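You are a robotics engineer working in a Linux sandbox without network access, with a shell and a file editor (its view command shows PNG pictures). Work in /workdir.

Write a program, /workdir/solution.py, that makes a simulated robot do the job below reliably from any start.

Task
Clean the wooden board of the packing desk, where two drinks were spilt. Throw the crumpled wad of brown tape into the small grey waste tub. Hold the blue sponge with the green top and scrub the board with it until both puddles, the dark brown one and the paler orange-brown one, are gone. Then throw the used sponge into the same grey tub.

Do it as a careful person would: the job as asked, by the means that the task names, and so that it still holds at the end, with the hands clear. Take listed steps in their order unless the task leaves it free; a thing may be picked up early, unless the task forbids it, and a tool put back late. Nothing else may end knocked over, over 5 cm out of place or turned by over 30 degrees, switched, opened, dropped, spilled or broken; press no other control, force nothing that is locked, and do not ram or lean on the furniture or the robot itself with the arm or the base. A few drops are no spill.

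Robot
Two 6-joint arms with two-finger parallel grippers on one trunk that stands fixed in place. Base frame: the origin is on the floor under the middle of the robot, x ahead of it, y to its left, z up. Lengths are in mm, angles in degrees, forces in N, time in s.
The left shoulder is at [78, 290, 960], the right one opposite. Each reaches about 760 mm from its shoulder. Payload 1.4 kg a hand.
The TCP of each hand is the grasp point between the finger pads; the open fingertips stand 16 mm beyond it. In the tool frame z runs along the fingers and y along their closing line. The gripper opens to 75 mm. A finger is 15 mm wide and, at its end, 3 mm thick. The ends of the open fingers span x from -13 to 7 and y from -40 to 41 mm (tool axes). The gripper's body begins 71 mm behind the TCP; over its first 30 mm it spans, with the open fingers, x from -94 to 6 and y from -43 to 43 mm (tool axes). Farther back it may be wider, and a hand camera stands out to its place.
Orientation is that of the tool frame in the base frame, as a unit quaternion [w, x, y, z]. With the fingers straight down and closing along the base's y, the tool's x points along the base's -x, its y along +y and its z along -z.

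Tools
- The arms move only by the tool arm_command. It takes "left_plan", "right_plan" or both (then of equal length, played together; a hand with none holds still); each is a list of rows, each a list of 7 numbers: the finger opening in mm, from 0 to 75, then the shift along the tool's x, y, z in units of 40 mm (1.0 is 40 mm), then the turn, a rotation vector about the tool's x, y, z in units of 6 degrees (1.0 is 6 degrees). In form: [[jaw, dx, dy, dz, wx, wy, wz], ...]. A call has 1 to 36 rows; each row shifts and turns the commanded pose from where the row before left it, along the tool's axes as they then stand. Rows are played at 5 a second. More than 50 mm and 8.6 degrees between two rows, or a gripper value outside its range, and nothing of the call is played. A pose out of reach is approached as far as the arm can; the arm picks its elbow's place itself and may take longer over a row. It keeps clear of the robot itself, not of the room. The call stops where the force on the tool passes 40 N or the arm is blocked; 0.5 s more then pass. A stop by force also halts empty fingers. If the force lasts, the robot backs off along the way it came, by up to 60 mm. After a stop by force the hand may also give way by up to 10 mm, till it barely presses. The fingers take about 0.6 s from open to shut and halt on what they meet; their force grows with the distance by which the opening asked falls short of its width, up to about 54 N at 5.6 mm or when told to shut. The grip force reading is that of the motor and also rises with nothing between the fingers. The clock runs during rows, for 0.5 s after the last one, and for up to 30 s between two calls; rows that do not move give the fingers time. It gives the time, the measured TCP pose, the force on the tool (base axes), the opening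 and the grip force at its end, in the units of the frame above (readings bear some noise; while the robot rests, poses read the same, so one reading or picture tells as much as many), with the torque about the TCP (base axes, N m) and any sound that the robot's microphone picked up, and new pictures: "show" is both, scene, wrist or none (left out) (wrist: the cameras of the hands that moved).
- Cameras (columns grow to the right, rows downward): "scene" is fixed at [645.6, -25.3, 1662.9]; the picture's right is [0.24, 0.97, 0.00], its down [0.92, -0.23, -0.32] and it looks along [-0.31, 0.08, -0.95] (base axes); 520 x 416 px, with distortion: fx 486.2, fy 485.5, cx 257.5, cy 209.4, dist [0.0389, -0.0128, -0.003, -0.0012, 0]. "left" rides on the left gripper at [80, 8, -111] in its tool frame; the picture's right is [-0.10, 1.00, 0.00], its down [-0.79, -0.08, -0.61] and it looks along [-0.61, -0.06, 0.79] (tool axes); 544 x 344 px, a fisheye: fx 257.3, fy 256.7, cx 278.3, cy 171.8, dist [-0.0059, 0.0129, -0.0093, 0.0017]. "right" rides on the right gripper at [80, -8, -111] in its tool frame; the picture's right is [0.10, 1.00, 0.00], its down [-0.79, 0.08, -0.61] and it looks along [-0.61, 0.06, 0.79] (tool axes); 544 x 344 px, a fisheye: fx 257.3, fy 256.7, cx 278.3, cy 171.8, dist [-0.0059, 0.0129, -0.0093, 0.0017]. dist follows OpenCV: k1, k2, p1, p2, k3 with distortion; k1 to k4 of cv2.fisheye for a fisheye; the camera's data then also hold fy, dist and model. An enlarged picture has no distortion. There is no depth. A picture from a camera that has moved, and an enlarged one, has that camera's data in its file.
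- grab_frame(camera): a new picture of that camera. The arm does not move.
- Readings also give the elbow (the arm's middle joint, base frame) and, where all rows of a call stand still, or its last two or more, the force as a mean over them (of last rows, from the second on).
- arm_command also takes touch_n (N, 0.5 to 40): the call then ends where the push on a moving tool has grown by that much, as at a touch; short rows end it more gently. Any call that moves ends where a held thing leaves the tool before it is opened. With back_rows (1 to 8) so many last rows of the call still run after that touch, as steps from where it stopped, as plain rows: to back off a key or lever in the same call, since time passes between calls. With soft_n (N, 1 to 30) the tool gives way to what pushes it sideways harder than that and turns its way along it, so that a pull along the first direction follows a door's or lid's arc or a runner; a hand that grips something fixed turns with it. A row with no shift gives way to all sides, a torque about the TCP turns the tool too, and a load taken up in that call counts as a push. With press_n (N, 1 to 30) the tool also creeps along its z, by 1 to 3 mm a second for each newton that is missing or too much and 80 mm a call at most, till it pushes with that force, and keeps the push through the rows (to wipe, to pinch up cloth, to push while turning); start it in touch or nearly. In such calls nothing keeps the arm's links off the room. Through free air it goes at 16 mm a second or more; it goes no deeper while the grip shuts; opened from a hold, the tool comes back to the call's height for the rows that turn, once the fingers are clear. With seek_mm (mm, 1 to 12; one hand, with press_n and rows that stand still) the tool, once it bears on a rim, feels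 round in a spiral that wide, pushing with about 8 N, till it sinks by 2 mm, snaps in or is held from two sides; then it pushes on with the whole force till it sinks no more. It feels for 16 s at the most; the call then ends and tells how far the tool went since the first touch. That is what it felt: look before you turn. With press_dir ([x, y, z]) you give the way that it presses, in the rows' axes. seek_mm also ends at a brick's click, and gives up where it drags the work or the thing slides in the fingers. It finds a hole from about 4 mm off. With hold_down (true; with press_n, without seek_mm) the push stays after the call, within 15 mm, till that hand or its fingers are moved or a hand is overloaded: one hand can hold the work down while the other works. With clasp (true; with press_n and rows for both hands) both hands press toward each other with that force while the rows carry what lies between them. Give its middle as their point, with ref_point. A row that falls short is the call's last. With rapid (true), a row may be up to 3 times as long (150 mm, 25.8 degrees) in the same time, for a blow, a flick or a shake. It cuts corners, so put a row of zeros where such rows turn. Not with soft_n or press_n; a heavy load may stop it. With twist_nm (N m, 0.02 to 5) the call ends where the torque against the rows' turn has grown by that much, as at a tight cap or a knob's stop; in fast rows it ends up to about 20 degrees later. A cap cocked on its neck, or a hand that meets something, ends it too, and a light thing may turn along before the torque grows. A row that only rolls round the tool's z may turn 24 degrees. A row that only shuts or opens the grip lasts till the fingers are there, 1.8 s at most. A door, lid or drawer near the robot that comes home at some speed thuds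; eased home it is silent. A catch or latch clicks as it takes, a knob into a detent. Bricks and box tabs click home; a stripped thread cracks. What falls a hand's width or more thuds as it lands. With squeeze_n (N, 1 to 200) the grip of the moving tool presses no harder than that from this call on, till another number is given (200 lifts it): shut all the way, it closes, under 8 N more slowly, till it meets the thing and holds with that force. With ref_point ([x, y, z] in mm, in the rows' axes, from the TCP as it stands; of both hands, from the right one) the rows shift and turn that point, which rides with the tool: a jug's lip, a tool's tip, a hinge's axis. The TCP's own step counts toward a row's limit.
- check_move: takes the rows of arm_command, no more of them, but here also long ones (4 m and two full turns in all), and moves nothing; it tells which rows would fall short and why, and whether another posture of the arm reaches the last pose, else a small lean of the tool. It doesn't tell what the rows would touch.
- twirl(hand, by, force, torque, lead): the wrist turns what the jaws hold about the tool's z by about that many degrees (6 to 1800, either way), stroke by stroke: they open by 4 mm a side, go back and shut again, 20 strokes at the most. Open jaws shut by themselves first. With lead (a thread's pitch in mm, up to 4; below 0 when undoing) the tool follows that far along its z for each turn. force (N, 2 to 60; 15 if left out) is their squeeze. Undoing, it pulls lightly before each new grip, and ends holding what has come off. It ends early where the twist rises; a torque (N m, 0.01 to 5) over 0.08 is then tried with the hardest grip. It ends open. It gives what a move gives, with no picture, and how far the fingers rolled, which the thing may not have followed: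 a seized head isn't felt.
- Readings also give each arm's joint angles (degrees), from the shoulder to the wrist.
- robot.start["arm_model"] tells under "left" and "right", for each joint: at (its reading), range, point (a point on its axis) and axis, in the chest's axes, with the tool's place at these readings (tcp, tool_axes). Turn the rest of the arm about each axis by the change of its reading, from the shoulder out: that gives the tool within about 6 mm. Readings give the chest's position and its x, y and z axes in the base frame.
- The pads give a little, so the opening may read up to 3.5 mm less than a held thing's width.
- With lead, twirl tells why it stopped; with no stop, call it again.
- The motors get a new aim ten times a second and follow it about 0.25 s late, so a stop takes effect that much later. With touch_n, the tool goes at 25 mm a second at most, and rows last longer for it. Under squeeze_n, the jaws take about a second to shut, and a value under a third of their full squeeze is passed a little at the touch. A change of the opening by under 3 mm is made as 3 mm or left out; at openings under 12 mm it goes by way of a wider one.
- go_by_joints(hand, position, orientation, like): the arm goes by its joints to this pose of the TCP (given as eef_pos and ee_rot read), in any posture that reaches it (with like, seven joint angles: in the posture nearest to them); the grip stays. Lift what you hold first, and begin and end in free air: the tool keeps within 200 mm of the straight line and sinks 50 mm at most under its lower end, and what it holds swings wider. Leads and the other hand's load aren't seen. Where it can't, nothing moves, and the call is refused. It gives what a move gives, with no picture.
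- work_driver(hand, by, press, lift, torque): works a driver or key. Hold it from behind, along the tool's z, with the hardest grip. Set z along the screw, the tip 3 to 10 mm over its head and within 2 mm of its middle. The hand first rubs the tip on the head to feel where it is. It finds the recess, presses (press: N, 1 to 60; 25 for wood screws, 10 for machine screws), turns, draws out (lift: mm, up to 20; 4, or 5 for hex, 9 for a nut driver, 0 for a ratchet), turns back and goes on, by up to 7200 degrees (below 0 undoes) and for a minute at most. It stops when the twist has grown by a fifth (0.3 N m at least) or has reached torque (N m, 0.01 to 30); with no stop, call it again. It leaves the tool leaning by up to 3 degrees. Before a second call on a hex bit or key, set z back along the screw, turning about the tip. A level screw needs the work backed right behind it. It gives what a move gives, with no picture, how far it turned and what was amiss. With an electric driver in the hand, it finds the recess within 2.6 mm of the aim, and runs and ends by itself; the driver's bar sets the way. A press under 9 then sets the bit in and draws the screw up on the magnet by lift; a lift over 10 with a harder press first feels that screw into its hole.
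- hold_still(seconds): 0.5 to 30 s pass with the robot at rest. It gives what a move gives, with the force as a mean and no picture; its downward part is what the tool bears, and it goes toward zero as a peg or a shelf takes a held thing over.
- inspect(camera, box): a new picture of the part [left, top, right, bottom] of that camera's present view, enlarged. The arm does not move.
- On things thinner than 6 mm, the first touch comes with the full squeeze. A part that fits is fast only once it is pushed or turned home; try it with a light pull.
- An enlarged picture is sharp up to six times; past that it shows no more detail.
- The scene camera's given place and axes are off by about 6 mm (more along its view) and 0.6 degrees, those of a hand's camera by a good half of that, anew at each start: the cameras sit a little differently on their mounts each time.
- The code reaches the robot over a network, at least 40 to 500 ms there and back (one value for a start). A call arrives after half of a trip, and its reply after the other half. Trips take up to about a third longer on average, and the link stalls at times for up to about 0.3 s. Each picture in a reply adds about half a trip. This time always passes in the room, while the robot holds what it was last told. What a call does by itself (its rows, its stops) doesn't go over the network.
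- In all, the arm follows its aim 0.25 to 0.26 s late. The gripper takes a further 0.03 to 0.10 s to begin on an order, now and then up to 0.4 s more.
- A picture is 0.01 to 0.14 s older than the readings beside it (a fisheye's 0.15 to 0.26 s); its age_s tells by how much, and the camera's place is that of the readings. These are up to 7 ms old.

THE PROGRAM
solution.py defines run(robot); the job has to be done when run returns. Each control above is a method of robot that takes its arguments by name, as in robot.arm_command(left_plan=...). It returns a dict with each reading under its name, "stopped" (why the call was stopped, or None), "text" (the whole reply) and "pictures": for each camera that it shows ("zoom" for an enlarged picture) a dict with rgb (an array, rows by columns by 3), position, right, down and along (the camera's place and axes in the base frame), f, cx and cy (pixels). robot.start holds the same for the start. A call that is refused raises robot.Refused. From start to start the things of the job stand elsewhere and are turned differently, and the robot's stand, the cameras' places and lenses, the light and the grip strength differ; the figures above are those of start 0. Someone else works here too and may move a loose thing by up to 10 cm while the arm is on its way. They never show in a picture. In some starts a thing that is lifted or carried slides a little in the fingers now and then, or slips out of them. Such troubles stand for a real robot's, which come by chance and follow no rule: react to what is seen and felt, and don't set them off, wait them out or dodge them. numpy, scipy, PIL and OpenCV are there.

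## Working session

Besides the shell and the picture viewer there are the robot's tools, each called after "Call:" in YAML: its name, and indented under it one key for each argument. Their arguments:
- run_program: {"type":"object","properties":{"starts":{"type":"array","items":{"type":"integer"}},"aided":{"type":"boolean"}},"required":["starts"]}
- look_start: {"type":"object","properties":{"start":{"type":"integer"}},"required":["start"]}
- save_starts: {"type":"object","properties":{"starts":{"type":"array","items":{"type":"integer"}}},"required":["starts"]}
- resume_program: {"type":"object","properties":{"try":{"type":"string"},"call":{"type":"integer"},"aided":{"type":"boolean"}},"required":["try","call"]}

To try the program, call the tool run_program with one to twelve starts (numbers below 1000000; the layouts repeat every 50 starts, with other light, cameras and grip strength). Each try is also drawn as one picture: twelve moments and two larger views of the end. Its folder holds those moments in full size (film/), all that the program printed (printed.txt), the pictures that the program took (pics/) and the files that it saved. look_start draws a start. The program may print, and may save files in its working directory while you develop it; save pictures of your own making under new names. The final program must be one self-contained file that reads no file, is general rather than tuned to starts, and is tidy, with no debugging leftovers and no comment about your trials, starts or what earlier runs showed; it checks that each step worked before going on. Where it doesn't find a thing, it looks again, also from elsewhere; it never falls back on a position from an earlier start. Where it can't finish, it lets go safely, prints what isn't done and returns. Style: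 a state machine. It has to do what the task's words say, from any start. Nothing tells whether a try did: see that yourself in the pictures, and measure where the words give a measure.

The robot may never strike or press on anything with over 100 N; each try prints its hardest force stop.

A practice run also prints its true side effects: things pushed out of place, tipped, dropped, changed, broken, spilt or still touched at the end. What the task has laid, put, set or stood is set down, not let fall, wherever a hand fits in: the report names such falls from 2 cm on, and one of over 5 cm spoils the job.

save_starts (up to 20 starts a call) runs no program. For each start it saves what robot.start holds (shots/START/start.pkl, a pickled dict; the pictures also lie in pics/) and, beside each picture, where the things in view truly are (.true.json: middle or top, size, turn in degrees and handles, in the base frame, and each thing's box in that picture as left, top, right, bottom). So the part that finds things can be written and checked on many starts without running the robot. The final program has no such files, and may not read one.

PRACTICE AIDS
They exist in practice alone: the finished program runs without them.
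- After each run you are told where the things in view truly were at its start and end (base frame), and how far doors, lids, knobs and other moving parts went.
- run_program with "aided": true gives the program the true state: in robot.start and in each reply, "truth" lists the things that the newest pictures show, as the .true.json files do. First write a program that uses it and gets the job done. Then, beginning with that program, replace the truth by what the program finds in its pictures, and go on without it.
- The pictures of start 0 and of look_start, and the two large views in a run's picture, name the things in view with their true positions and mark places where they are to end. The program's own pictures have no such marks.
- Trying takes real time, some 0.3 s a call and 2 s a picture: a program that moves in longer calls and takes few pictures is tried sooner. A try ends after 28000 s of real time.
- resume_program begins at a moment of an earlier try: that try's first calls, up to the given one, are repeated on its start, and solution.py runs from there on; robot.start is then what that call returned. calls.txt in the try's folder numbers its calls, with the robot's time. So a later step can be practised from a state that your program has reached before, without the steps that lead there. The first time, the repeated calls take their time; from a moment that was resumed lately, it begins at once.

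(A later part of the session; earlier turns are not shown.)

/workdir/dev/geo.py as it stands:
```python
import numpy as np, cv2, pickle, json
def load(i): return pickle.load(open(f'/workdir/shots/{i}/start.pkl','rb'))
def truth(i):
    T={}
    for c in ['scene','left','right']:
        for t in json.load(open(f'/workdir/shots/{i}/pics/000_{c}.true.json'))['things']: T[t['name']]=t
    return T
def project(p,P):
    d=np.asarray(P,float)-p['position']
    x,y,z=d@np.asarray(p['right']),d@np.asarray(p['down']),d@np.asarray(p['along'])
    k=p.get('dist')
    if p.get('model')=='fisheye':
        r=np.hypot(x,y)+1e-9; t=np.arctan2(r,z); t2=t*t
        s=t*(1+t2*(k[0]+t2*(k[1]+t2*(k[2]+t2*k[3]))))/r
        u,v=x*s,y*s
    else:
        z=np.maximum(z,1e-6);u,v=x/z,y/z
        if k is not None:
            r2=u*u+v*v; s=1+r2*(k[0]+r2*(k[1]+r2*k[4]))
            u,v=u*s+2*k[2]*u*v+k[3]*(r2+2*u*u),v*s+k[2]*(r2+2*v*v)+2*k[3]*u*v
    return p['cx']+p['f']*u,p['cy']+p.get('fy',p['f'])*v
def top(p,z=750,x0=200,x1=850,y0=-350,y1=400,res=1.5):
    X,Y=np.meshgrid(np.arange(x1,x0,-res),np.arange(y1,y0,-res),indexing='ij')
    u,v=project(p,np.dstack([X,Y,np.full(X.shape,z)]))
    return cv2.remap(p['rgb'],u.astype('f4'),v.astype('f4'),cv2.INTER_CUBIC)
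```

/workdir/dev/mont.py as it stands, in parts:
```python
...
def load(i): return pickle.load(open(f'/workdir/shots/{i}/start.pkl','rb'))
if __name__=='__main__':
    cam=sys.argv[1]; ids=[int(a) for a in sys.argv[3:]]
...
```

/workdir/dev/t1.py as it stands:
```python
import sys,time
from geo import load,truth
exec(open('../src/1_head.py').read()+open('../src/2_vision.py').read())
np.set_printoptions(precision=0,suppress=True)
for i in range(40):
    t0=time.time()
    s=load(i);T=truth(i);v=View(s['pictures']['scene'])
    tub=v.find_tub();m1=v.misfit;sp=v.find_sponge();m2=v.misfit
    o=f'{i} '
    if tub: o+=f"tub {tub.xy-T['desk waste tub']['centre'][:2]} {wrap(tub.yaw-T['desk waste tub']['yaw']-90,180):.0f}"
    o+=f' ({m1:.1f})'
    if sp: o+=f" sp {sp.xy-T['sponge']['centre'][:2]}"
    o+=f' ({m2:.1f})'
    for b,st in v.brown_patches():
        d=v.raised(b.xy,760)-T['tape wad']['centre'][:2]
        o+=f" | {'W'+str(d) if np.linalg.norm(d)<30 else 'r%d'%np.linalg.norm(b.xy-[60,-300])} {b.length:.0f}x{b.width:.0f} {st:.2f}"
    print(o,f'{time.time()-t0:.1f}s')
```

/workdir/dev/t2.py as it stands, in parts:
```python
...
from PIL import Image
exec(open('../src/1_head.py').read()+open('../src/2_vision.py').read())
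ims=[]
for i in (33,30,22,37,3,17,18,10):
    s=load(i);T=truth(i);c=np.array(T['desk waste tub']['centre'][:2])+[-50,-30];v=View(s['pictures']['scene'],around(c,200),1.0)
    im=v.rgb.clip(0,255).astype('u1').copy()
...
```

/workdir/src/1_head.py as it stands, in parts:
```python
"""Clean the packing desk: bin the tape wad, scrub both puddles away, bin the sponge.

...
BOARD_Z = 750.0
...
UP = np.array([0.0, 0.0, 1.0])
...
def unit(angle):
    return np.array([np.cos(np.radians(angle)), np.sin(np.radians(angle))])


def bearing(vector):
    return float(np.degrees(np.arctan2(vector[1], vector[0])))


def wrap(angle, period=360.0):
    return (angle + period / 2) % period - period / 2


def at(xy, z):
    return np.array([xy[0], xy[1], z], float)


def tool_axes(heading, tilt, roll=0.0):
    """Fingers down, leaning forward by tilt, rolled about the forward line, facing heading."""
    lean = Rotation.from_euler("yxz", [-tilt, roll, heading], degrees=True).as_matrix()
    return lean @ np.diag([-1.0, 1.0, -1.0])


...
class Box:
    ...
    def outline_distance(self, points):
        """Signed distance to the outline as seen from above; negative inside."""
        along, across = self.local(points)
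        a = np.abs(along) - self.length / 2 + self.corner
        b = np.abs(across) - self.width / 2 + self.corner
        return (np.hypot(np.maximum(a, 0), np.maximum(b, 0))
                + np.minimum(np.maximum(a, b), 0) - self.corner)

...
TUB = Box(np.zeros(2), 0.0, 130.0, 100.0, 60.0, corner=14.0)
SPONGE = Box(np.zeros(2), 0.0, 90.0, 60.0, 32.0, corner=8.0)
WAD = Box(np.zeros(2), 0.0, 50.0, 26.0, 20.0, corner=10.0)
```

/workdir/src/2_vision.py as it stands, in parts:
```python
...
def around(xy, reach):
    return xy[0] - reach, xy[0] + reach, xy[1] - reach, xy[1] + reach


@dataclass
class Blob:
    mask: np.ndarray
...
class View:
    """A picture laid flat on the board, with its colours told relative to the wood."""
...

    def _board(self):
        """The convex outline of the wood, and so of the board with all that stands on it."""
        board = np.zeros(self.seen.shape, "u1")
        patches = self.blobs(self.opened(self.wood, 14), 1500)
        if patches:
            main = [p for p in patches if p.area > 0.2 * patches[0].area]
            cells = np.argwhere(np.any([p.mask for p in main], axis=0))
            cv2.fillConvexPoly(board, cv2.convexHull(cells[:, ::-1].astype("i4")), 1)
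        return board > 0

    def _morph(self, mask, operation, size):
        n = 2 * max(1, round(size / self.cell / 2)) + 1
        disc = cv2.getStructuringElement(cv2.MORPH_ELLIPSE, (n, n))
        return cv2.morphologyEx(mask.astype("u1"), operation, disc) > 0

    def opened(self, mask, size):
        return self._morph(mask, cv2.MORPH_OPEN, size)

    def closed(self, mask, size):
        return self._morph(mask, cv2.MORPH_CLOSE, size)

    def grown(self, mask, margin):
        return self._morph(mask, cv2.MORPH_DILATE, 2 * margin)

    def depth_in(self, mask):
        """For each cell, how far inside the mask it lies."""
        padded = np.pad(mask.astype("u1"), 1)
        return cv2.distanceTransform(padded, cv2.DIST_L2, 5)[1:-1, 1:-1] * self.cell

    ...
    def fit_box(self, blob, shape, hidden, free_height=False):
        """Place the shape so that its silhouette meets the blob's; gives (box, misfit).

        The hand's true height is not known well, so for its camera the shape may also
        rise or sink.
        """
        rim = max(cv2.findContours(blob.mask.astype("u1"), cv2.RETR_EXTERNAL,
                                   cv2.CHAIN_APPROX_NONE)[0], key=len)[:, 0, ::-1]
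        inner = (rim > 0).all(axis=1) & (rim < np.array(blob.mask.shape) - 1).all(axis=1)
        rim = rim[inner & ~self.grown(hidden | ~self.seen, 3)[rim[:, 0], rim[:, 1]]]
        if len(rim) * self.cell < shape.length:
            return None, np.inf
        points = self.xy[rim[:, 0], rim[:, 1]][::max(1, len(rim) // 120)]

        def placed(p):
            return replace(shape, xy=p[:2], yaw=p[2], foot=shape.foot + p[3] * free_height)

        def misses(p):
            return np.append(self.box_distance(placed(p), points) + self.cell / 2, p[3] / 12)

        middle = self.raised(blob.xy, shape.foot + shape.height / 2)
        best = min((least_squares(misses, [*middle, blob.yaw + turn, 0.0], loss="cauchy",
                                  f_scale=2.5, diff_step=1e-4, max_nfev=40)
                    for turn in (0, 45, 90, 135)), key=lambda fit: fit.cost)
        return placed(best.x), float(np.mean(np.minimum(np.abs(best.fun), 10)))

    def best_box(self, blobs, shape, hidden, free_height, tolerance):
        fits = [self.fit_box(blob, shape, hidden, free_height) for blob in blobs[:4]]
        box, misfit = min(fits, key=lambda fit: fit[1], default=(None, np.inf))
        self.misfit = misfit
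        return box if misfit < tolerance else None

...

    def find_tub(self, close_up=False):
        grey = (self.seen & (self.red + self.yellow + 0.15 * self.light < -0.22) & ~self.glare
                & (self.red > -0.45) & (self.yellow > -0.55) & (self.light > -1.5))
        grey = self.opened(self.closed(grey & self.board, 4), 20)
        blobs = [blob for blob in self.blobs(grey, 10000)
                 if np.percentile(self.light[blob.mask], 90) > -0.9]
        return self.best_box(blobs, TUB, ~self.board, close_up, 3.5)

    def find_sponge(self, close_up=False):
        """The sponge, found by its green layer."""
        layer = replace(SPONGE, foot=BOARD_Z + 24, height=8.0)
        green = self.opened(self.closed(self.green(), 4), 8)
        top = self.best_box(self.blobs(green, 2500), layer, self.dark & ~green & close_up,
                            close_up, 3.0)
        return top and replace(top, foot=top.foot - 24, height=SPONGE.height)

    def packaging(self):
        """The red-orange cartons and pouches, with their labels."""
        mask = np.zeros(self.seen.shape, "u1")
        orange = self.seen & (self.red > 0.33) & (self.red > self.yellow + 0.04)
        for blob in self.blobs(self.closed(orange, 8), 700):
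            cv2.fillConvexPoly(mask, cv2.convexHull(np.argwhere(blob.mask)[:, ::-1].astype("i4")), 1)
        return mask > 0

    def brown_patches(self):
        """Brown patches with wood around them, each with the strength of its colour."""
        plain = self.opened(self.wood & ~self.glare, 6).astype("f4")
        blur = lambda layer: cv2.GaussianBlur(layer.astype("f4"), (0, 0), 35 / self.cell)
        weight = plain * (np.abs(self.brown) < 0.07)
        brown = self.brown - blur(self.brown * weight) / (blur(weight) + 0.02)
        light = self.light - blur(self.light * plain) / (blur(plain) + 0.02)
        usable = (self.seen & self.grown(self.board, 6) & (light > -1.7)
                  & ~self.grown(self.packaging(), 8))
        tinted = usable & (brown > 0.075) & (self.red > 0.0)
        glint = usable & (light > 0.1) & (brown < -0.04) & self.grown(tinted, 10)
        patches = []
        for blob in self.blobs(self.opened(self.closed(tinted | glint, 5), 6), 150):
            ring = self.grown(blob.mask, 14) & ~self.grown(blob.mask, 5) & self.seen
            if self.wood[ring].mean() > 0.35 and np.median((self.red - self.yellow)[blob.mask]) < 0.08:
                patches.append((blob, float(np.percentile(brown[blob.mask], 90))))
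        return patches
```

View /workdir/view/a.png

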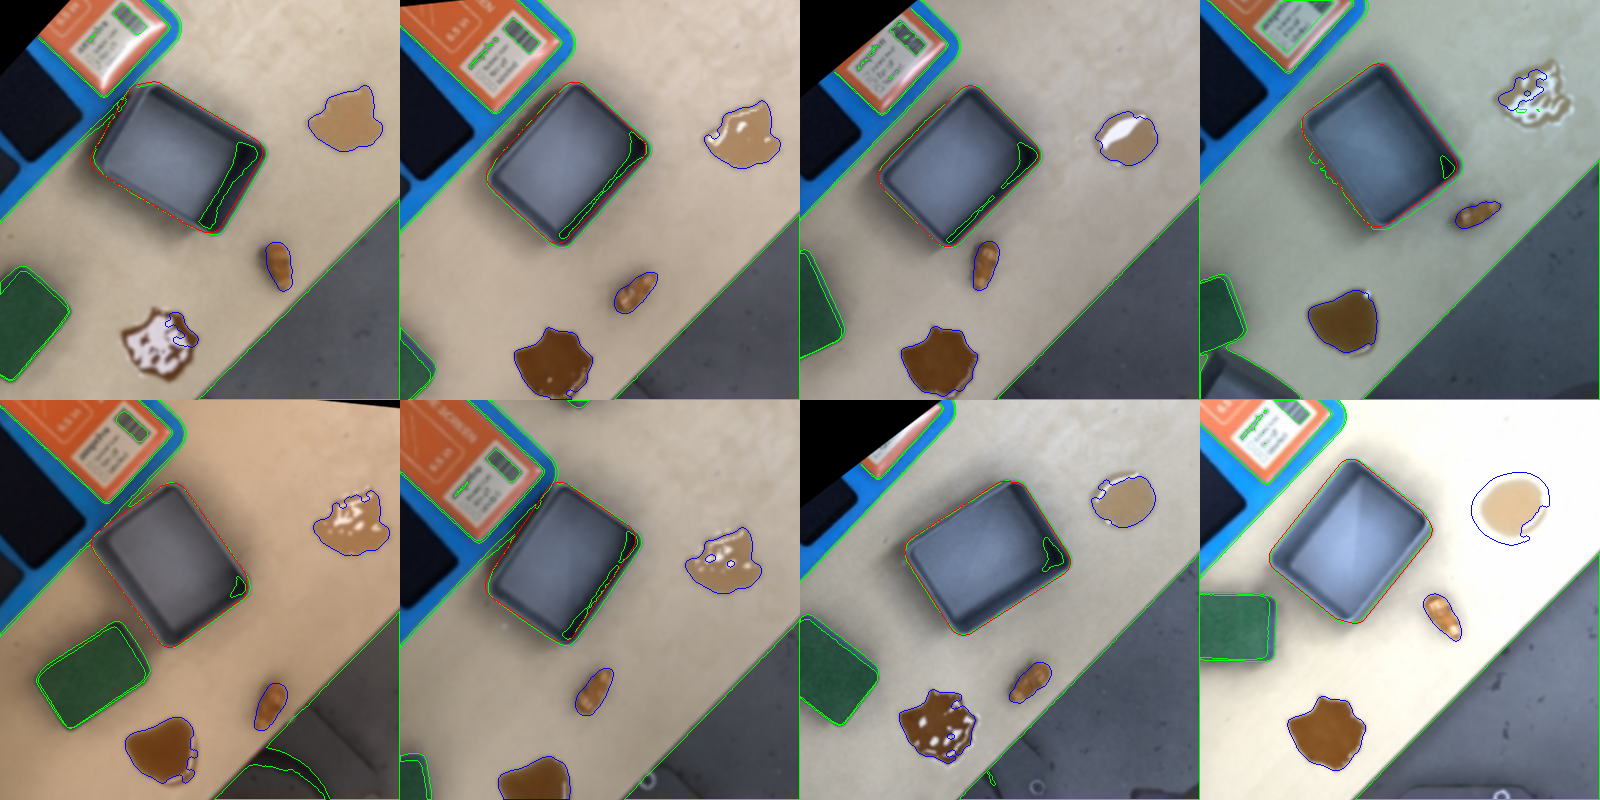

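```bash
cd /workdir/src; python3 - <<'E'
s=open('2_vision.py').read()
s=s.replace('''    def depth_in(self, mask):''','''    @staticmethod
    def filled(mask):
        outlines = cv2.findContours(mask.astype("u1"), cv2.RETR_EXTERNAL, cv2.CHAIN_APPROX_NONE)[0]
        return cv2.drawContours(np.zeros(mask.shape, "u1"), outlines, -1, 1, cv2.FILLED) > 0

    @staticmethod
    def hull(mask):
        corners = cv2.convexHull(np.argwhere(mask)[:, ::-1].astype("i4"))
        return cv2.fillConvexPoly(np.zeros(mask.shape, "u1"), corners, 1) > 0

    def depth_in(self, mask):''')
a=s.index("    def _board"); b=s.index("    def _morph")
s=s[:a]+'''    def _board(self):
        """The convex outline of the wood, and so of the board with all that stands on it."""
        patches = self.blobs(self.opened(self.wood, 14), 1500)
        if not patches:
            return np.zeros_like(self.seen)
        return self.hull(np.any([p.mask for p in patches if p.area > 0.2 * patches[0].area], axis=0))

'''+s[b:]
a=s.index("    def find_tub"); b=s.index("    def find_sponge")
s=s[:a]+'''    def find_tub(self, close_up=False):
        cool = self.red + self.yellow + 0.15 * self.light < -0.22
        grey = self.board & self.seen & cool & ~self.glare & (self.red > -0.45) & (self.yellow > -0.55)
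        lit = self.opened(grey & (self.light > -0.9), 20)
        grey &= (self.light > -1.5) | self.grown(lit, 25)
        blobs = [blob for blob in self.blobs(self.opened(self.closed(grey, 4), 20), 10000)
                 if lit[blob.mask].mean() > 0.1]
        return self.best_box(blobs, TUB, ~self.board, close_up, 3.5)

'''+s[b:]
s=s.replace("if len(rim) * self.cell < shape.length:","if len(rim) * self.cell < shape.length + shape.width:")
a=s.index("    def packaging")
s=s[:a]+'''    def packaging(self):
        """The red-orange cartons and pouches, with their labels."""
        orange = self.seen & (self.red > 0.33) & (self.red > self.yellow + 0.04)
        hulls = [self.hull(blob.mask) for blob in self.blobs(self.closed(orange, 8), 700)]
        return np.any(hulls + [np.zeros_like(orange)], axis=0)

    def against_wood(self, layer, reach=35):
        """A layer less the level that it has on the clean wood nearby."""
        weight = self.opened(self.wood & (np.abs(self.brown) < 0.15), 8).astype("f4")

        def blur(values):
            return cv2.GaussianBlur(values.astype("f4"), (0, 0), reach / self.cell)

        for _ in range(3):
            difference = layer - blur(layer * weight) / (blur(weight) + 1e-3)
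            spread = np.median(np.abs(difference[weight > 0])) if weight.any() else 0
            weight = weight * (np.abs(difference) < 0.01 + 5 * spread)
        return difference

    def brown_patches(self):
        """Brown patches with wood around them, each with the strength of its colour."""
        brown, light = self.against_wood(self.brown), self.against_wood(self.light)
        usable = (self.seen & self.grown(self.board, 6) & (light > -1.7)
                  & ~self.grown(self.packaging(), 8))
        tinted = usable & (brown > 0.075) & (self.red > -0.02)
        glint = usable & (light > 0.17) & self.grown(tinted, 20)
        mask = self.closed(tinted, 4) | self.closed(glint | tinted & self.grown(glint, 12), 12)
        patches = []
        for blob in self.blobs(self.opened(self.filled(mask), 6), 150):
            ring = self.grown(blob.mask, 14) & ~self.grown(blob.mask, 5) & self.seen
            coloured = blob.mask & tinted
            if (self.wood[ring].mean() > 0.35 and coloured.sum() > 0.08 * blob.mask.sum()
                    and np.median((self.red - self.yellow)[coloured]) < 0.08):
                patches.append((blob, float(np.percentile(brown[coloured], 90))))
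        return patches
'''
open('2_vision.py','w').write(s)
E
cd ../dev; python3 t1.py | cut -c1-170 | awk '{n=gsub(/\|/,"|"); if (n!=3 || NR%6==0 || $1==33 || $1==37|| $1==10 || $1==21) print}';  python3 t1.py | awk -F'[()]' '{printf "%s ",$2}'; python3 t1.py | awk -F'[][]' '{printf "[%s] ",$2}'
```

```text
3 tub [-10.  -5.] -0 (0.9) sp [-10.  -7.] (0.9) | r478 75x69 0.81 | r546 75x61 0.31 | W[-10. -10.] 53x26 0.67 | r776 29x15 0.78 0.3s
5 tub [-5.  8.] -0 (1.2) sp [-6.  6.] (0.7) | r435 75x73 0.86 | r533 63x54 0.27 | W[-7.  8.] 52x25 0.59 0.5s
10 tub [ 2. 11.] 0 (1.5) sp [1. 9.] (1.0) | r495 80x73 0.82 | r563 67x59 0.32 | W[3. 9.] 56x27 0.63 0.4s
11 tub [-7. 15.] 1 (2.3) sp [-12.   9.] (0.9) | r535 73x69 0.71 | r622 72x60 0.27 | W[-8. 10.] 52x26 0.50 0.3s
17 tub [-11.   5.] -0 (2.3) sp [-15.   3.] (1.0) | r483 74x69 0.74 | r549 74x60 0.29 | W[-15.   3.] 54x26 0.60 0.3s
21 tub [-18.  16.] -0 (1.7) sp [-17.  16.] (0.7) | r443 73x69 0.70 | r501 75x61 0.33 | W[-17.  16.] 51x24 0.42 0.3s
23 tub [-3. 21.] 2 (1.7) sp [-5. 20.] (0.5) | r444 78x73 0.93 | r538 64x55 0.27 | W[-2. 15.] 53x27 0.62 0.5s
29 tub [-3.  2.] -0 (0.6) sp [0. 5.] (1.1) | r534 78x72 0.93 | r621 62x48 0.25 | W[-8.  5.] 52x25 0.67 0.4s
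33 tub [-7.  0.] -1 (1.4) sp [-7.  1.] (1.2) | r426 72x67 0.54 | r528 73x62 0.32 | W[-6. -1.] 51x27 0.65 0.3s
35 tub [ 1. 13.] -0 (1.5) sp [-0. 11.] (1.9) | r495 78x73 0.93 | r561 65x55 0.25 | W[-4.  9.] 52x27 0.68 0.4s
37 tub [ -1. -10.] 1 (1.1) sp [ -3. -10.] (1.4) | r477 79x70 0.80 | r603 76x65 0.29 | W[ -2. -10.] 55x27 0.65 0.5s
0.5 0.9 0.7 0.9 1.0 1.2 2.5 0.6 1.6 1.7 1.5 2.3 1.6 1.0 1.5 1.4 1.7 2.3 0.8 1.5 2.1 1.7 1.4 1.7 1.2 1.6 1.4 1.5 1.6 0.6 2.2 2.4 1.0 1.4 1.3 1.5 2.0 1.1 0.7 1.0 [-12.  10.] [-5.  6.] [-2.  2.] [-10.  -5.] [-1. -2.] [-5.  8.] [-10.   8.] [11. -6.] [-1.  1.] [-5. -5.] [ 2. 11.] [-7. 15.] [-5. -9.] [-13.   6.] [ 9. -2.] [9. 5.] [7. 1.] [-11.   5.] [ -3. -12.] [-5. 13.] [-2. 12.] [-18.  16.] [-17.  12.] [-3. 21.] [15.  8.] [ 2. -4.] [ 10. -12.] [-7. -1.] [ 2. -2.] [-3.  2.] [-10.   1.] [-6. 16.] [-4. -3.] [-7.  0.] [-3.  5.] [ 1. 13.] [7. 7.] [ -1. -10.] [-1. 11.] [-4. -2.] 
```

```bash
cd /workdir/src; python3 - <<'E'
s=open('1_head.py').read()
a=s.index("def tool_axes"); b=s.index("@dataclass\nclass Box")
s=s[:a]+'''FINGERS_DOWN = np.diag([-1.0, 1.0, -1.0])


@dataclass
class Pose:
    """Fingers down, leaning forward by tilt, rolled about the forward line, facing heading."""
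    position: np.ndarray
    heading: float
    tilt: float
    roll: float = 0.0

    @classmethod
    def of(cls, position, axes):
        pitch, roll, heading = Rotation.from_matrix(axes @ FINGERS_DOWN).as_euler("yxz", degrees=True)
        return cls(np.array(position, float), heading, -pitch, roll)

    @property
    def angles(self):
        return np.array([self.heading, self.tilt, self.roll], float)

    @property
    def axes(self):
        lean = Rotation.from_euler("yxz", [-self.tilt, self.roll, self.heading], degrees=True)
        return lean.as_matrix() @ FINGERS_DOWN

    @property
    def xy(self):
        return self.position[:2]

    @property
    def z(self):
        return self.position[2]

    def at_height(self, z):
        return replace(self, position=at(self.xy, z))

    def over(self, xy):
        return replace(self, position=at(xy, self.z))

    def toward(self, other, share):
        return Pose(self.position + share * (other.position - self.position),
                    *(self.angles + share * (other.angles - self.angles)))

    def carry(self, tool_points):
        """Points of the tool frame in the base frame."""
        return self.position + tool_points @ self.axes.T


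'''+s[b:]
open('1_head.py','w').write(s)
E
cat > 3_arm.py <<'E'


# -------------------------------------------------------------------------------- arms

OPEN = 75.0
CAMERA_ON_TOOL = np.array([80.0, 0.0, -111.0])
MAX_ROWS = 36


def gripper_points(opening):
    """Points on the outside of the tapered fingers, the body and the camera (tool frame)."""
    points = []
    for share in np.linspace(0, 1, 9):
        for x in np.linspace(7, -13 - 60 * share, 4):
            points += [(x, side * (opening / 2 + 3 + 18 * share), 16 - 80 * share) for side in (-1, 1)]
    points += [(x, y, -71) for x in (6, -44, -94) for y in (-58, 0, 58)]
    points += [CAMERA_ON_TOOL + (x, y, z) for x in (-13, 13) for y in (-22, 22) for z in (-13, 13)]
    return np.array(points, float)


def tip_depth(pose, opening):
    """How far the lowest fingertip is below the grasp point."""
    tips = np.array([(x, y, 16.0) for x in (-13, 7) for y in (-opening / 2, opening / 2)])
    return -float((tips @ pose.axes.T)[:, 2].min())


class Kinematics:
    """Tells which poses an arm reaches with its elbow bent and its joints off their ends."""
    JOINTS = [0, 1, 3, 4, 5, 6]

    def __init__(self, start, side):
        model = start["arm_model"][side]
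        chest_axes, chest = np.array(start["chest axes"]).T, np.array(start["chest position"])
        self.rest = np.radians(model["at"])[self.JOINTS]
        self.limits = np.radians(np.array(model["range"])[self.JOINTS] + [4, -4])
        self.limits[2, 0] = np.radians(30)
        self.pivots = np.array(model["point"])[self.JOINTS] @ chest_axes.T + chest
        self.spins = np.array(model["axis"])[self.JOINTS] @ chest_axes.T
        self.spins /= np.linalg.norm(self.spins, axis=1)[:, None]
        self.tcp = chest_axes @ np.array(model["tcp"]) + chest
        self.tool = chest_axes @ np.array(model["tool_axes"]).T
        self.base = self.pivots[0, :2]

    def forward(self, joints):
        """TCP, tool axes, joint axes and joint places for rows of joint angles (radians)."""
        turn, shift = np.tile(np.eye(3), (len(joints), 1, 1)), np.zeros((len(joints), 3))
        spins, pivots = [], []
        for spin, pivot, change in zip(self.spins, self.pivots, (joints - self.rest).T):
            spins.append(turn @ spin)
            pivots.append(turn @ pivot + shift)
            turn = turn @ Rotation.from_rotvec(np.outer(change, spin)).as_matrix()
            shift = pivots[-1] - turn @ pivot
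        return turn @ self.tcp + shift, turn @ self.tool, np.stack(spins, 1), np.stack(pivots, 1)

    def solve(self, poses):
        """Joint angles for each pose, and whether they reach it."""
        positions = np.array([pose.position for pose in poses])
        angles = np.array([(-pose.tilt, pose.roll, pose.heading) for pose in poses])
        axes = Rotation.from_euler("yxz", angles, degrees=True).as_matrix() @ FINGERS_DOWN
        radial = np.arctan2(*(positions[:, :2] - self.base).T[::-1])
        joints = np.tile(np.radians([0.0, 55, 60, 55, 90, 0]), (len(poses), 1))
        joints[:, 0] = radial * np.sign(self.spins[0, 2])
        joints[:, 5] = (np.radians(angles[:, 2]) - radial) * np.sign(self.spins[5, 2])
        for _ in range(25):
            joints = np.clip(joints, *self.limits.T)
            tcp, tool, spins, pivots = self.forward(joints)
            twist = Rotation.from_matrix(axes @ tool.transpose(0, 2, 1)).as_rotvec()
            error = np.hstack([positions - tcp, 200 * twist])
            slopes = np.concatenate([np.cross(spins, tcp[:, None] - pivots), 200 * spins], axis=2)
            step = np.linalg.solve(slopes @ slopes.transpose(0, 2, 1) + 200 * np.eye(6),
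                                   slopes @ error[..., None])[..., 0]
            joints = joints + step / np.maximum(1, np.abs(step).max(axis=1, keepdims=True) / 0.4)
        return joints, np.linalg.norm(error, axis=1) < 1.0

    def reaches(self, poses):
        return self.solve(poses)[1]

    def cheapest(self, options):
        """Of (cost, poses) options, the poses of the cheapest one that is wholly in reach."""
        options = sorted(options, key=lambda option: option[0])
        for first in range(0, len(options), 150):
            batch = [poses for _, poses in options[first:first + 150]]
            reached = iter(self.reaches([pose for poses in batch for pose in poses]))
            for poses in batch:
                if all([next(reached) for _ in poses]):
                    return poses
        return None

    def skeleton(self, pose):
        """Points along the arm's links and the hand in this pose."""
        joints = self.solve([pose])[0]
        chain = [*self.forward(joints)[3][0, 1:], pose.position]
        return np.vstack([np.linspace(a, b, 8) for a, b in zip(chain, chain[1:])])


class Arm:
    """One arm, moved to poses in the base frame.

    Rows of arm_command are steps from the commanded pose, which the soft arm trails and
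    which cannot be read; `aim` keeps track of it.
    """

    def __init__(self, robot, side):
        self.robot, self.side = robot, side
        self.model = Kinematics(robot.start, side)
        self._read(robot.start)
        self.aim = self.pose
        self.opening = OPEN if self.width > OPEN - 3 else 0.0
        self.offset = np.zeros(2)     # from the scene camera's places to this arm's readings

    def _read(self, reply):
        w, x, y, z = reply[f"{self.side}_ee_rot"]
        self.pose = Pose.of(reply[f"{self.side}_eef_pos"], Rotation.from_quat([x, y, z, w]).as_matrix())
        self.width = reply[f"{self.side}_grip_width"]
        self.force = np.array(reply[f"{self.side}_force"])
        self.stopped = reply["stopped"]

    def radial(self, xy):
        return bearing(xy - self.model.base)

    def distance(self, xy):
        return float(np.linalg.norm(xy - self.model.base))

    def _play(self, path, **options):
        """Play one row for each pose of the path; False if the robot stopped it."""
        for first in range(0, len(path), MAX_ROWS):
            rows = []
            for pose in path[first:first + MAX_ROWS]:
                axes = self.aim.axes
                turn = Rotation.from_matrix(axes.T @ pose.axes).as_rotvec(degrees=True)
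                shift = axes.T @ (pose.position - self.aim.position)
                rows.append([float(value) for value in (self.opening, *shift / 40, *turn / 6)])
                self.aim = pose
            self._read(self.robot.arm_command(**{f"{self.side}_plan": rows}, **options))
            if self.stopped:
                self.aim = self.pose
                return False
        return True

    def _path(self, poses, step):
        path, last = [], self.aim
        for pose in poses:
            rows = max(np.linalg.norm(pose.position - last.position) / step,
                       np.abs(pose.angles - last.angles).sum() / 6, 1)
            rows = int(np.ceil(rows))
            path += [last.toward(pose, (row + 1) / rows) for row in range(rows)]
            last = pose
        return path

    def move(self, *poses, step=30):
        """Go through free air.  There the arm rests close to its aim, which corrects `aim`."""
        done = self._play(self._path(poses, step))
        self.aim = Pose(self.pose.position + np.clip(self.aim.position - self.pose.position, -6, 6),
                        *(self.pose.angles + np.clip(self.aim.angles - self.pose.angles, -1, 1)))
        return done

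    def settle(self, pose, tolerance=2.0, step=12):
        """Go to a pose nearby and make up for the lag until the reading agrees with it."""
        for _ in range(3):
            miss = pose.position - self.pose.position
            if not self._play(self._path([replace(pose, position=self.aim.position + miss)], step)):
                return False
            if np.linalg.norm(pose.position - self.pose.position) < tolerance:
                break
        return True

    def rise(self, z, step=15):
        return self.aim.z >= z or self.move(self.aim.at_height(z), step=step)

    def lower_to_touch(self, lowest, newtons):
        """Go straight down until something bears on the hand; False if nothing did."""
        return not self._play(self._path([self.aim.at_height(lowest)], 3), touch_n=newtons)

    def rub(self, places, newtons, step):
        """Press down and slide through these places; a place repeated is a pause."""
        poses = [self.aim.over(xy) for xy in places]
        down = (self.aim.axes.T @ -UP).tolist()
        done = self._play(self._path(poses, step), press_n=newtons, press_dir=down)
        return done

    def set_jaws(self, opening, squeeze=200):
        self.opening = opening
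        return self._play([self.aim] * 2, squeeze_n=squeeze)

    def look(self, xy, reach):
        self._play([self.aim])
        picture = self.robot.grab_frame(camera=self.side)["pictures"][self.side]
        return View(picture, around(xy, reach), 1.0)
E
cat > 4_plan.py <<'E'


# ---------------------------------------------------------------------------- planning

TRAVEL_Z = 850.0            # at this height the hand and its load pass over the tub
RIM_Z = BOARD_Z + TUB.height
TUB_WALL = 4.0
SPONGE_GRIP_HEIGHT = 7.0    # of the fingertips above the board


def shortfall(value, wanted):
    return max(0.0, wanted - value)


def with_tips_at(pose, opening, height):
    return pose.at_height(BOARD_Z + height + tip_depth(pose, opening))


def crowding(pose, opening, obstacles, wanted=12.0):
    """By how much the gripper in this pose comes nearer to the obstacles than is wanted."""
    points = pose.carry(gripper_points(opening))
    return sum(shortfall(box.distance(points).min(), wanted) for box in obstacles)


def with_reserve(arm, pose, spare=10.0):
    """The pose, the one above it, and both a little farther out, to leave room to correct."""
    poses = [pose, pose.at_height(TRAVEL_Z)]
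    return poses + [p.over(p.xy + spare * unit(arm.radial(p.xy))) for p in poses]


def plan_wad_grip(arm, wad, obstacles):
    """The best (cost, pose, opening) in which this arm takes the wad, or None."""
    options, details = [], {}
    for turn in range(-105, 106, 7):
        heading = arm.radial(wad.xy) + turn
        skew = abs(wrap(heading - wad.yaw, 180))
        across = np.hypot(wad.length * unit(skew)[1], wad.width * unit(skew)[0])
        for tilt in (15, 25, 35, 45):
            for roll in (0, -10, 10):
                for room in (30, 18):
                    opening = min(OPEN, across + room)
                    pose = with_tips_at(Pose(at(wad.xy, 0), heading, tilt, roll), opening, 0)
                    cost = (min(skew ** 2 / 30, 45 + (90 - skew) ** 2 / 10) + abs(tilt - 25) / 3
                            + abs(roll) + abs(turn) / 12 + (30 - room)
                            + 5 * crowding(pose, opening, obstacles))
                    options.append((cost, with_reserve(arm, pose)))
                    details[id(options[-1][1])] = cost, pose, opening
    best = arm.model.cheapest(options)
    return best and details[id(best)]


def sponge_grips(arm, sponge, obstacles, tilts, rolls=(0,)):
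    """(cost, pose) for ways to take the sponge across its width."""
    for half_turn in (0, 180):
        turn = wrap(sponge.yaw + half_turn - arm.radial(sponge.xy))
        heading = arm.radial(sponge.xy) + turn
        for tilt in tilts:
            for roll in rolls:
                for ahead in (0, -10, 10):
                    pose = Pose(at(sponge.xy + ahead * unit(heading), 0), heading, tilt, roll)
                    pose = with_tips_at(pose, OPEN, SPONGE_GRIP_HEIGHT)
                    cost = (abs(tilt - 25) / 3 + 2 * abs(roll) + abs(ahead) + abs(turn) / 12
                            + 3 * crowding(pose, OPEN, obstacles))
                    yield cost, pose


def plan_drop(arm, tub, load, tilt):
    """The pose from which a load (points in the tool frame) falls most freely into the tub."""
    opening = replace(tub, length=tub.length - 2 * TUB_WALL, width=tub.width - 2 * TUB_WALL)
    lowest_parts = np.vstack([load, gripper_points(OPEN)[:16]])
    radial = arm.radial(tub.xy)
    options = []
    for turn in range(-100, 101, 5):
        for extra_tilt in (0, 8, 16, 24, 32, 40):
            for roll in (0, 12, 24, 36, 48):
                if tilt + extra_tilt > 62:
                    continue
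                pose = Pose(np.zeros(3), radial + turn, tilt + extra_tilt, -np.sign(turn) * roll)
                height = RIM_Z + 10 - pose.carry(lowest_parts)[:, 2].min()
                points = pose.carry(load)[:, :2]
                for short in (0, 7, 14):
                    xy = tub.xy - short * unit(radial) - points.mean(axis=0)
                    margin = -opening.outline_distance(points + xy).max()
                    cost = -min(margin, 20) + roll / 8 + extra_tilt / 8 + short / 4 + abs(turn) / 40
                    options.append((cost, [replace(pose, position=at(xy, height))]))
    best = arm.model.cheapest(options)
    return best and best[0]


def load_points(shape, grip):
    """Points round the foot and top of a thing held from this grip, in the tool frame."""
    around_it = np.array([unit(angle) for angle in range(0, 360, 15)])
    inner = np.sign(around_it) * (np.array([shape.length, shape.width]) / 2 - shape.corner)
    local = inner + shape.corner * around_it
    ring = shape.xy + local @ np.array([unit(shape.yaw), unit(shape.yaw + 90)])
    points = [at(xy, z) for xy in ring for z in (shape.foot, shape.foot + shape.height)]
    return (np.array(points) - grip.position) @ grip.axes
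E
cd ../dev; cat > t3.py <<'E'
import sys,time
from geo import load,truth
exec(''.join(open('../src/'+f).read() for f in ['1_head.py','2_vision.py','3_arm.py','4_plan.py']))
np.set_printoptions(precision=0,suppress=True)
class Rb: pass
def tb(i):
    T=truth(i);c=np.array(T['sponge']['corners']);e=max(c[1]-c[0],c[2]-c[1],key=lambda e:np.linalg.norm(e[:2]))
    return (replace(WAD,xy=np.array(T['tape wad']['centre'][:2]),yaw=T['tape wad']['yaw']),
     replace(TUB,xy=np.array(T['desk waste tub']['centre'][:2]),yaw=T['desk waste tub']['yaw']+90),
     replace(SPONGE,xy=np.array(T['sponge']['centre'][:2]),yaw=bearing(e)))
if __name__=='__main__':
  for i in range(40):
    t0=time.time()
    r=Rb();r.start=load(i);A={s:Arm(r,s) for s in ('left','right')}
    wad,tub,sp=tb(i)
    o=f'{i} '
    for s in A:
        g=plan_wad_grip(A[s],wad,[tub,sp])
        o+=f'{s[0]}:'+(f'{g[0]:.0f} {g[1].angles} sk{wrap(g[1].heading-wad.yaw,180):.0f} o{g[2]:.0f} cr{crowding(g[1],g[2],[tub]):.0f} ' if g else '- ')
    g=A['left'].model.cheapest([(c,with_reserve(A['left'],p)) for c,p in sponge_grips(A['left'],sp,[tub],(12,18,25,32,40),(0,-6,6,-12,12))])
    o+=f'| L {g[0].angles} cr{crowding(g[0],75,[tub]):.0f}' if g else '| L none'
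    grip=with_tips_at(Pose(at(sp.xy,0),sp.yaw,38),75,7);ld=load_points(sp,grip)
    d=plan_drop(A['right'],tub,ld,38)
    op=replace(tub,length=122,width=92)
    o+=f' | drop r{A["right"].distance(tub.xy):.0f} {d.angles} z{d.z:.0f} m{-op.outline_distance(d.carry(ld)).max():.0f}' if d else ' nodrop'
    print(o,f'{time.time()-t0:.1f}s')
E
python3 t3.py
```

```text
0 l:30 [-44.  35.  10.] sk-4 o44 cr1 r:37 [-40.  45.  10.] sk-0 o44 cr0 | L [-19.  25.   0.] cr0 | drop r559 [40. 38.  0.] z844 m15 0.7s
1 l:5 [11. 25.  0.] sk-3 o56 cr0 r:2 [18. 25.  0.] sk4 o56 cr0 | L [-96.  25.   0.] cr0 | drop r564 [-35.  46.   0.] z850 m13 0.7s
2 l:2 [-68.  25.   0.] sk-2 o56 cr0 r:6 [115.  25.   0.] sk1 o56 cr0 | L [-21.  25.   0.] cr0 | drop r602 [36. 38.  0.] z844 m15 0.7s
3 l:1 [-28.  25.   0.] sk-1 o56 cr0 r:6 [-23.  25.   0.] sk4 o56 cr0 | L [-57.  25.   0.] cr0 | drop r616 [38. 38.  0.] z844 m14 0.7s
4 l:63 [-51.  45.  10.] sk-88 o75 cr0 r:1 [36. 25.  0.] sk-1 o56 cr0 | L [-40.  25.   0.] cr0 | drop r686 [-46.  38.  48.] z861 m13 0.8s
5 l:4 [-44.  35.   0.] sk-4 o56 cr0 r:5 [-38.  25.   0.] sk2 o56 cr0 | L [-66.  25.   0.] cr0 | drop r582 [44. 38.  0.] z844 m15 0.7s
6 l:- r:2 [-10.  25.   0.] sk-1 o56 cr0 | L [50. 25.  0.] cr0 | drop r662 [-43.  38.  48.] z861 m13 0.9s
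7 l:6 [20. 25.  0.] sk-4 o56 cr0 r:1 [23. 25.  0.] sk-1 o56 cr0 | L [49. 25.  0.] cr0 | drop r594 [41. 38.  0.] z844 m14 0.7s
8 l:6 [35. 25.  0.] sk-4 o56 cr0 r:3 [39. 35.  0.] sk-0 o56 cr0 | L [-9. 25.  0.] cr0 | drop r673 [-47.  38.  48.] z861 m13 0.6s
9 l:- r:0 [19. 25.  0.] sk-2 o56 cr0 | L [-84.  25.   0.] cr0 | drop r649 [35. 46.  0.] z850 m13 0.9s
10 l:8 [24. 25.  0.] sk-10 o57 cr0 r:0 [33. 25.  0.] sk-1 o56 cr0 | L [-92.  25.   0.] cr0 | drop r599 [-39.  38.  24.] z854 m11 0.7s
11 l:14 [-77.  25.  10.] sk2 o56 cr0 r:10 [96. 35.  0.] sk-5 o56 cr0 | L [-78.  25.   0.] cr0 | drop r662 [36. 46.  0.] z850 m14 0.7s
12 l:18 [-112.   25.   10.] sk7 o57 cr0 r:3 [63. 25.  0.] sk2 o56 cr0 | L [16. 25.  0.] cr0 | drop r648 [-40.  38.  48.] z861 m13 0.7s
13 l:5 [15. 25.  0.] sk0 o56 cr0 r:1 [18. 25.  0.] sk3 o56 cr0 | L [-45.  25.   0.] cr0 | drop r619 [40. 38.  0.] z844 m14 0.7s
14 l:7 [-109.   25.    0.] sk5 o56 cr0 r:3 [62. 25.  0.] sk-4 o56 cr0 | L [-64.  25.   0.] cr0 | drop r651 [-45.  38.  48.] z861 m12 0.7s
15 l:31 [-58.  35.  10.] sk22 o61 cr0 r:6 [99. 25.  0.] sk-1 o56 cr0 | L [-26.  25.   0.] cr0 | drop r569 [39. 38.  0.] z844 m15 0.7s
16 l:5 [20. 25.  0.] sk0 o56 cr0 r:1 [22. 25.  0.] sk2 o56 cr0 | L [-78.  25.   0.] cr0 | drop r625 [-42.  46.  24.] z859 m11 0.6s
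17 l:7 [-34.  35.   0.] sk3 o56 cr1 r:11 [-30.  35.   0.] sk7 o57 cr0 | L [-82.  25.   0.] cr0 | drop r636 [-35.  38.  24.] z854 m11 0.7s
18 l:0 [-47.  25.   0.] sk-3 o56 cr0 r:6 [-43.  25.   0.] sk1 o56 cr0 | L [52. 25.  0.] cr0 | drop r544 [120.  46. -12.] z855 m13 0.7s
19 l:- r:4 [60. 25.  0.] sk-1 o56 cr0 | L [40. 25.  0.] cr0 | drop r655 [-39.  38.  24.] z854 m11 0.9s
20 l:26 [  2.  45. -10.] sk-13 o58 cr0 r:1 [15. 25.  0.] sk-0 o56 cr0 | L [-48.  25.   0.] cr0 | drop r637 [-42.  46.  24.] z859 m11 0.7s
21 l:80 [ 34.  45. -10.] sk0 o44 cr9 r:70 [131.  15. -10.] sk-83 o75 cr0 | L [31. 25.  0.] cr0 | drop r543 [43. 38.  0.] z844 m14 0.7s
22 l:40 [15. 35.  0.] sk30 o64 cr0 r:38 [15. 35.  0.] sk30 o64 cr1 | L [25. 25.  0.] cr0 | drop r624 [-43.  46.  24.] z859 m11 0.7s
23 l:8 [-34.  45.   0.] sk-0 o56 cr0 r:4 [-32.  25.   0.] sk2 o56 cr0 | L [-106.   25.    0.] cr0 | drop r574 [30. 38.  0.] z844 m14 0.7s
24 l:8 [-50.  45.   0.] sk1 o56 cr0 r:16 [-51.  25.  10.] sk-0 o56 cr0 | L [-95.  25.  12.] cr0 | drop r688 [47. 62.  0.] z860 m13 0.6s
25 l:30 [ 8. 45.  0.] sk0 o44 cr1 r:18 [26. 45.  0.] sk18 o59 cr0 | L [-54.  25.   0.] cr0 | drop r576 [-44.  38.  12.] z850 m12 0.6s
26 l:5 [26. 25.  0.] sk-0 o56 cr0 r:1 [30. 25.  0.] sk4 o56 cr0 | L [50. 25.  0.] cr0 | drop r601 [-43.  38.  24.] z854 m11 0.6s
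27 l:4 [-35.  35.   0.] sk1 o56 cr0 r:5 [-37.  25.   0.] sk-1 o56 cr0 | L [-17.  25.   0.] cr0 | drop r625 [-42.  46.  24.] z859 m11 0.7s
28 l:52 [-41.  45.   0.] sk-89 o75 cr0 r:2 [44. 25.  0.] sk-4 o56 cr0 | L [27. 25.  0.] cr0 | drop r626 [51. 38.  0.] z844 m14 0.7s
29 l:1 [-31.  25.   0.] sk-0 o56 cr0 r:5 [-32.  25.   0.] sk-1 o56 cr0 | L [71. 25.  0.] cr0 | drop r664 [62. 54.  0.] z855 m13 0.6s
30 l:4 [-51.  35.   0.] sk-1 o56 cr0 r:6 [-51.  25.   0.] sk-1 o56 cr0 | L [-46.  25.   0.] cr0 | drop r597 [-43.  38.  12.] z850 m12 0.7s
31 l:- r:22 [ 78.  45. -10.] sk-3 o56 cr0 | L [-48.  25.   0.] cr0 | drop r685 [-46.  38.  48.] z861 m13 0.9s
32 l:7 [-119.   25.    0.] sk1 o56 cr0 r:2 [59. 25.  0.] sk-1 o56 cr0 | L [-24.  25.   0.] cr0 | drop r655 [52. 46.  0.] z850 m14 0.6s
33 l:9 [16. 35.  0.] sk0 o56 cr0 r:1 [14. 25.  0.] sk-2 o56 cr0 | L [-40.  25.   0.] cr0 | drop r573 [57. 38.  0.] z844 m14 0.6s
34 l:- r:2 [44. 25.  0.] sk-1 o56 cr0 | L [-9. 25.  0.] cr0 | drop r590 [-43.  46.  12.] z855 m12 0.9s
35 l:11 [21. 45.  0.] sk1 o56 cr0 r:8 [22. 45.  0.] sk2 o56 cr0 | L [-64.  25.   0.] cr0 | drop r616 [-43.  38.  24.] z854 m10 0.7s
36 l:21 [-85.  45.  10.] sk-1 o56 cr0 r:14 [89. 45.  0.] sk-7 o57 cr0 | L [55. 25.  0.] cr0 | drop r693 [-42.  38.  48.] z861 m12 0.7s
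37 l:48 [-48.  45.  10.] sk20 o48 cr1 r:32 [120.  25. -10.] sk8 o45 cr0 | L [-69.  25.   0.] cr0 | drop r609 [38. 38.  0.] z844 m14 0.7s
38 l:28 [-107.   25.   10.] sk20 o60 cr0 r:2 [54. 25.  0.] sk1 o56 cr0 | L [-62.  25.   0.] cr0 | drop r576 [-44.  38.  12.] z850 m12 0.7s
39 l:17 [-68.  25.  10.] sk12 o57 cr0 r:13 [96. 45.  0.] sk-4 o56 cr0 | L [68. 25.  0.] cr0 | drop r594 [-41.  46.  12.] z855 m13 0.6s
```

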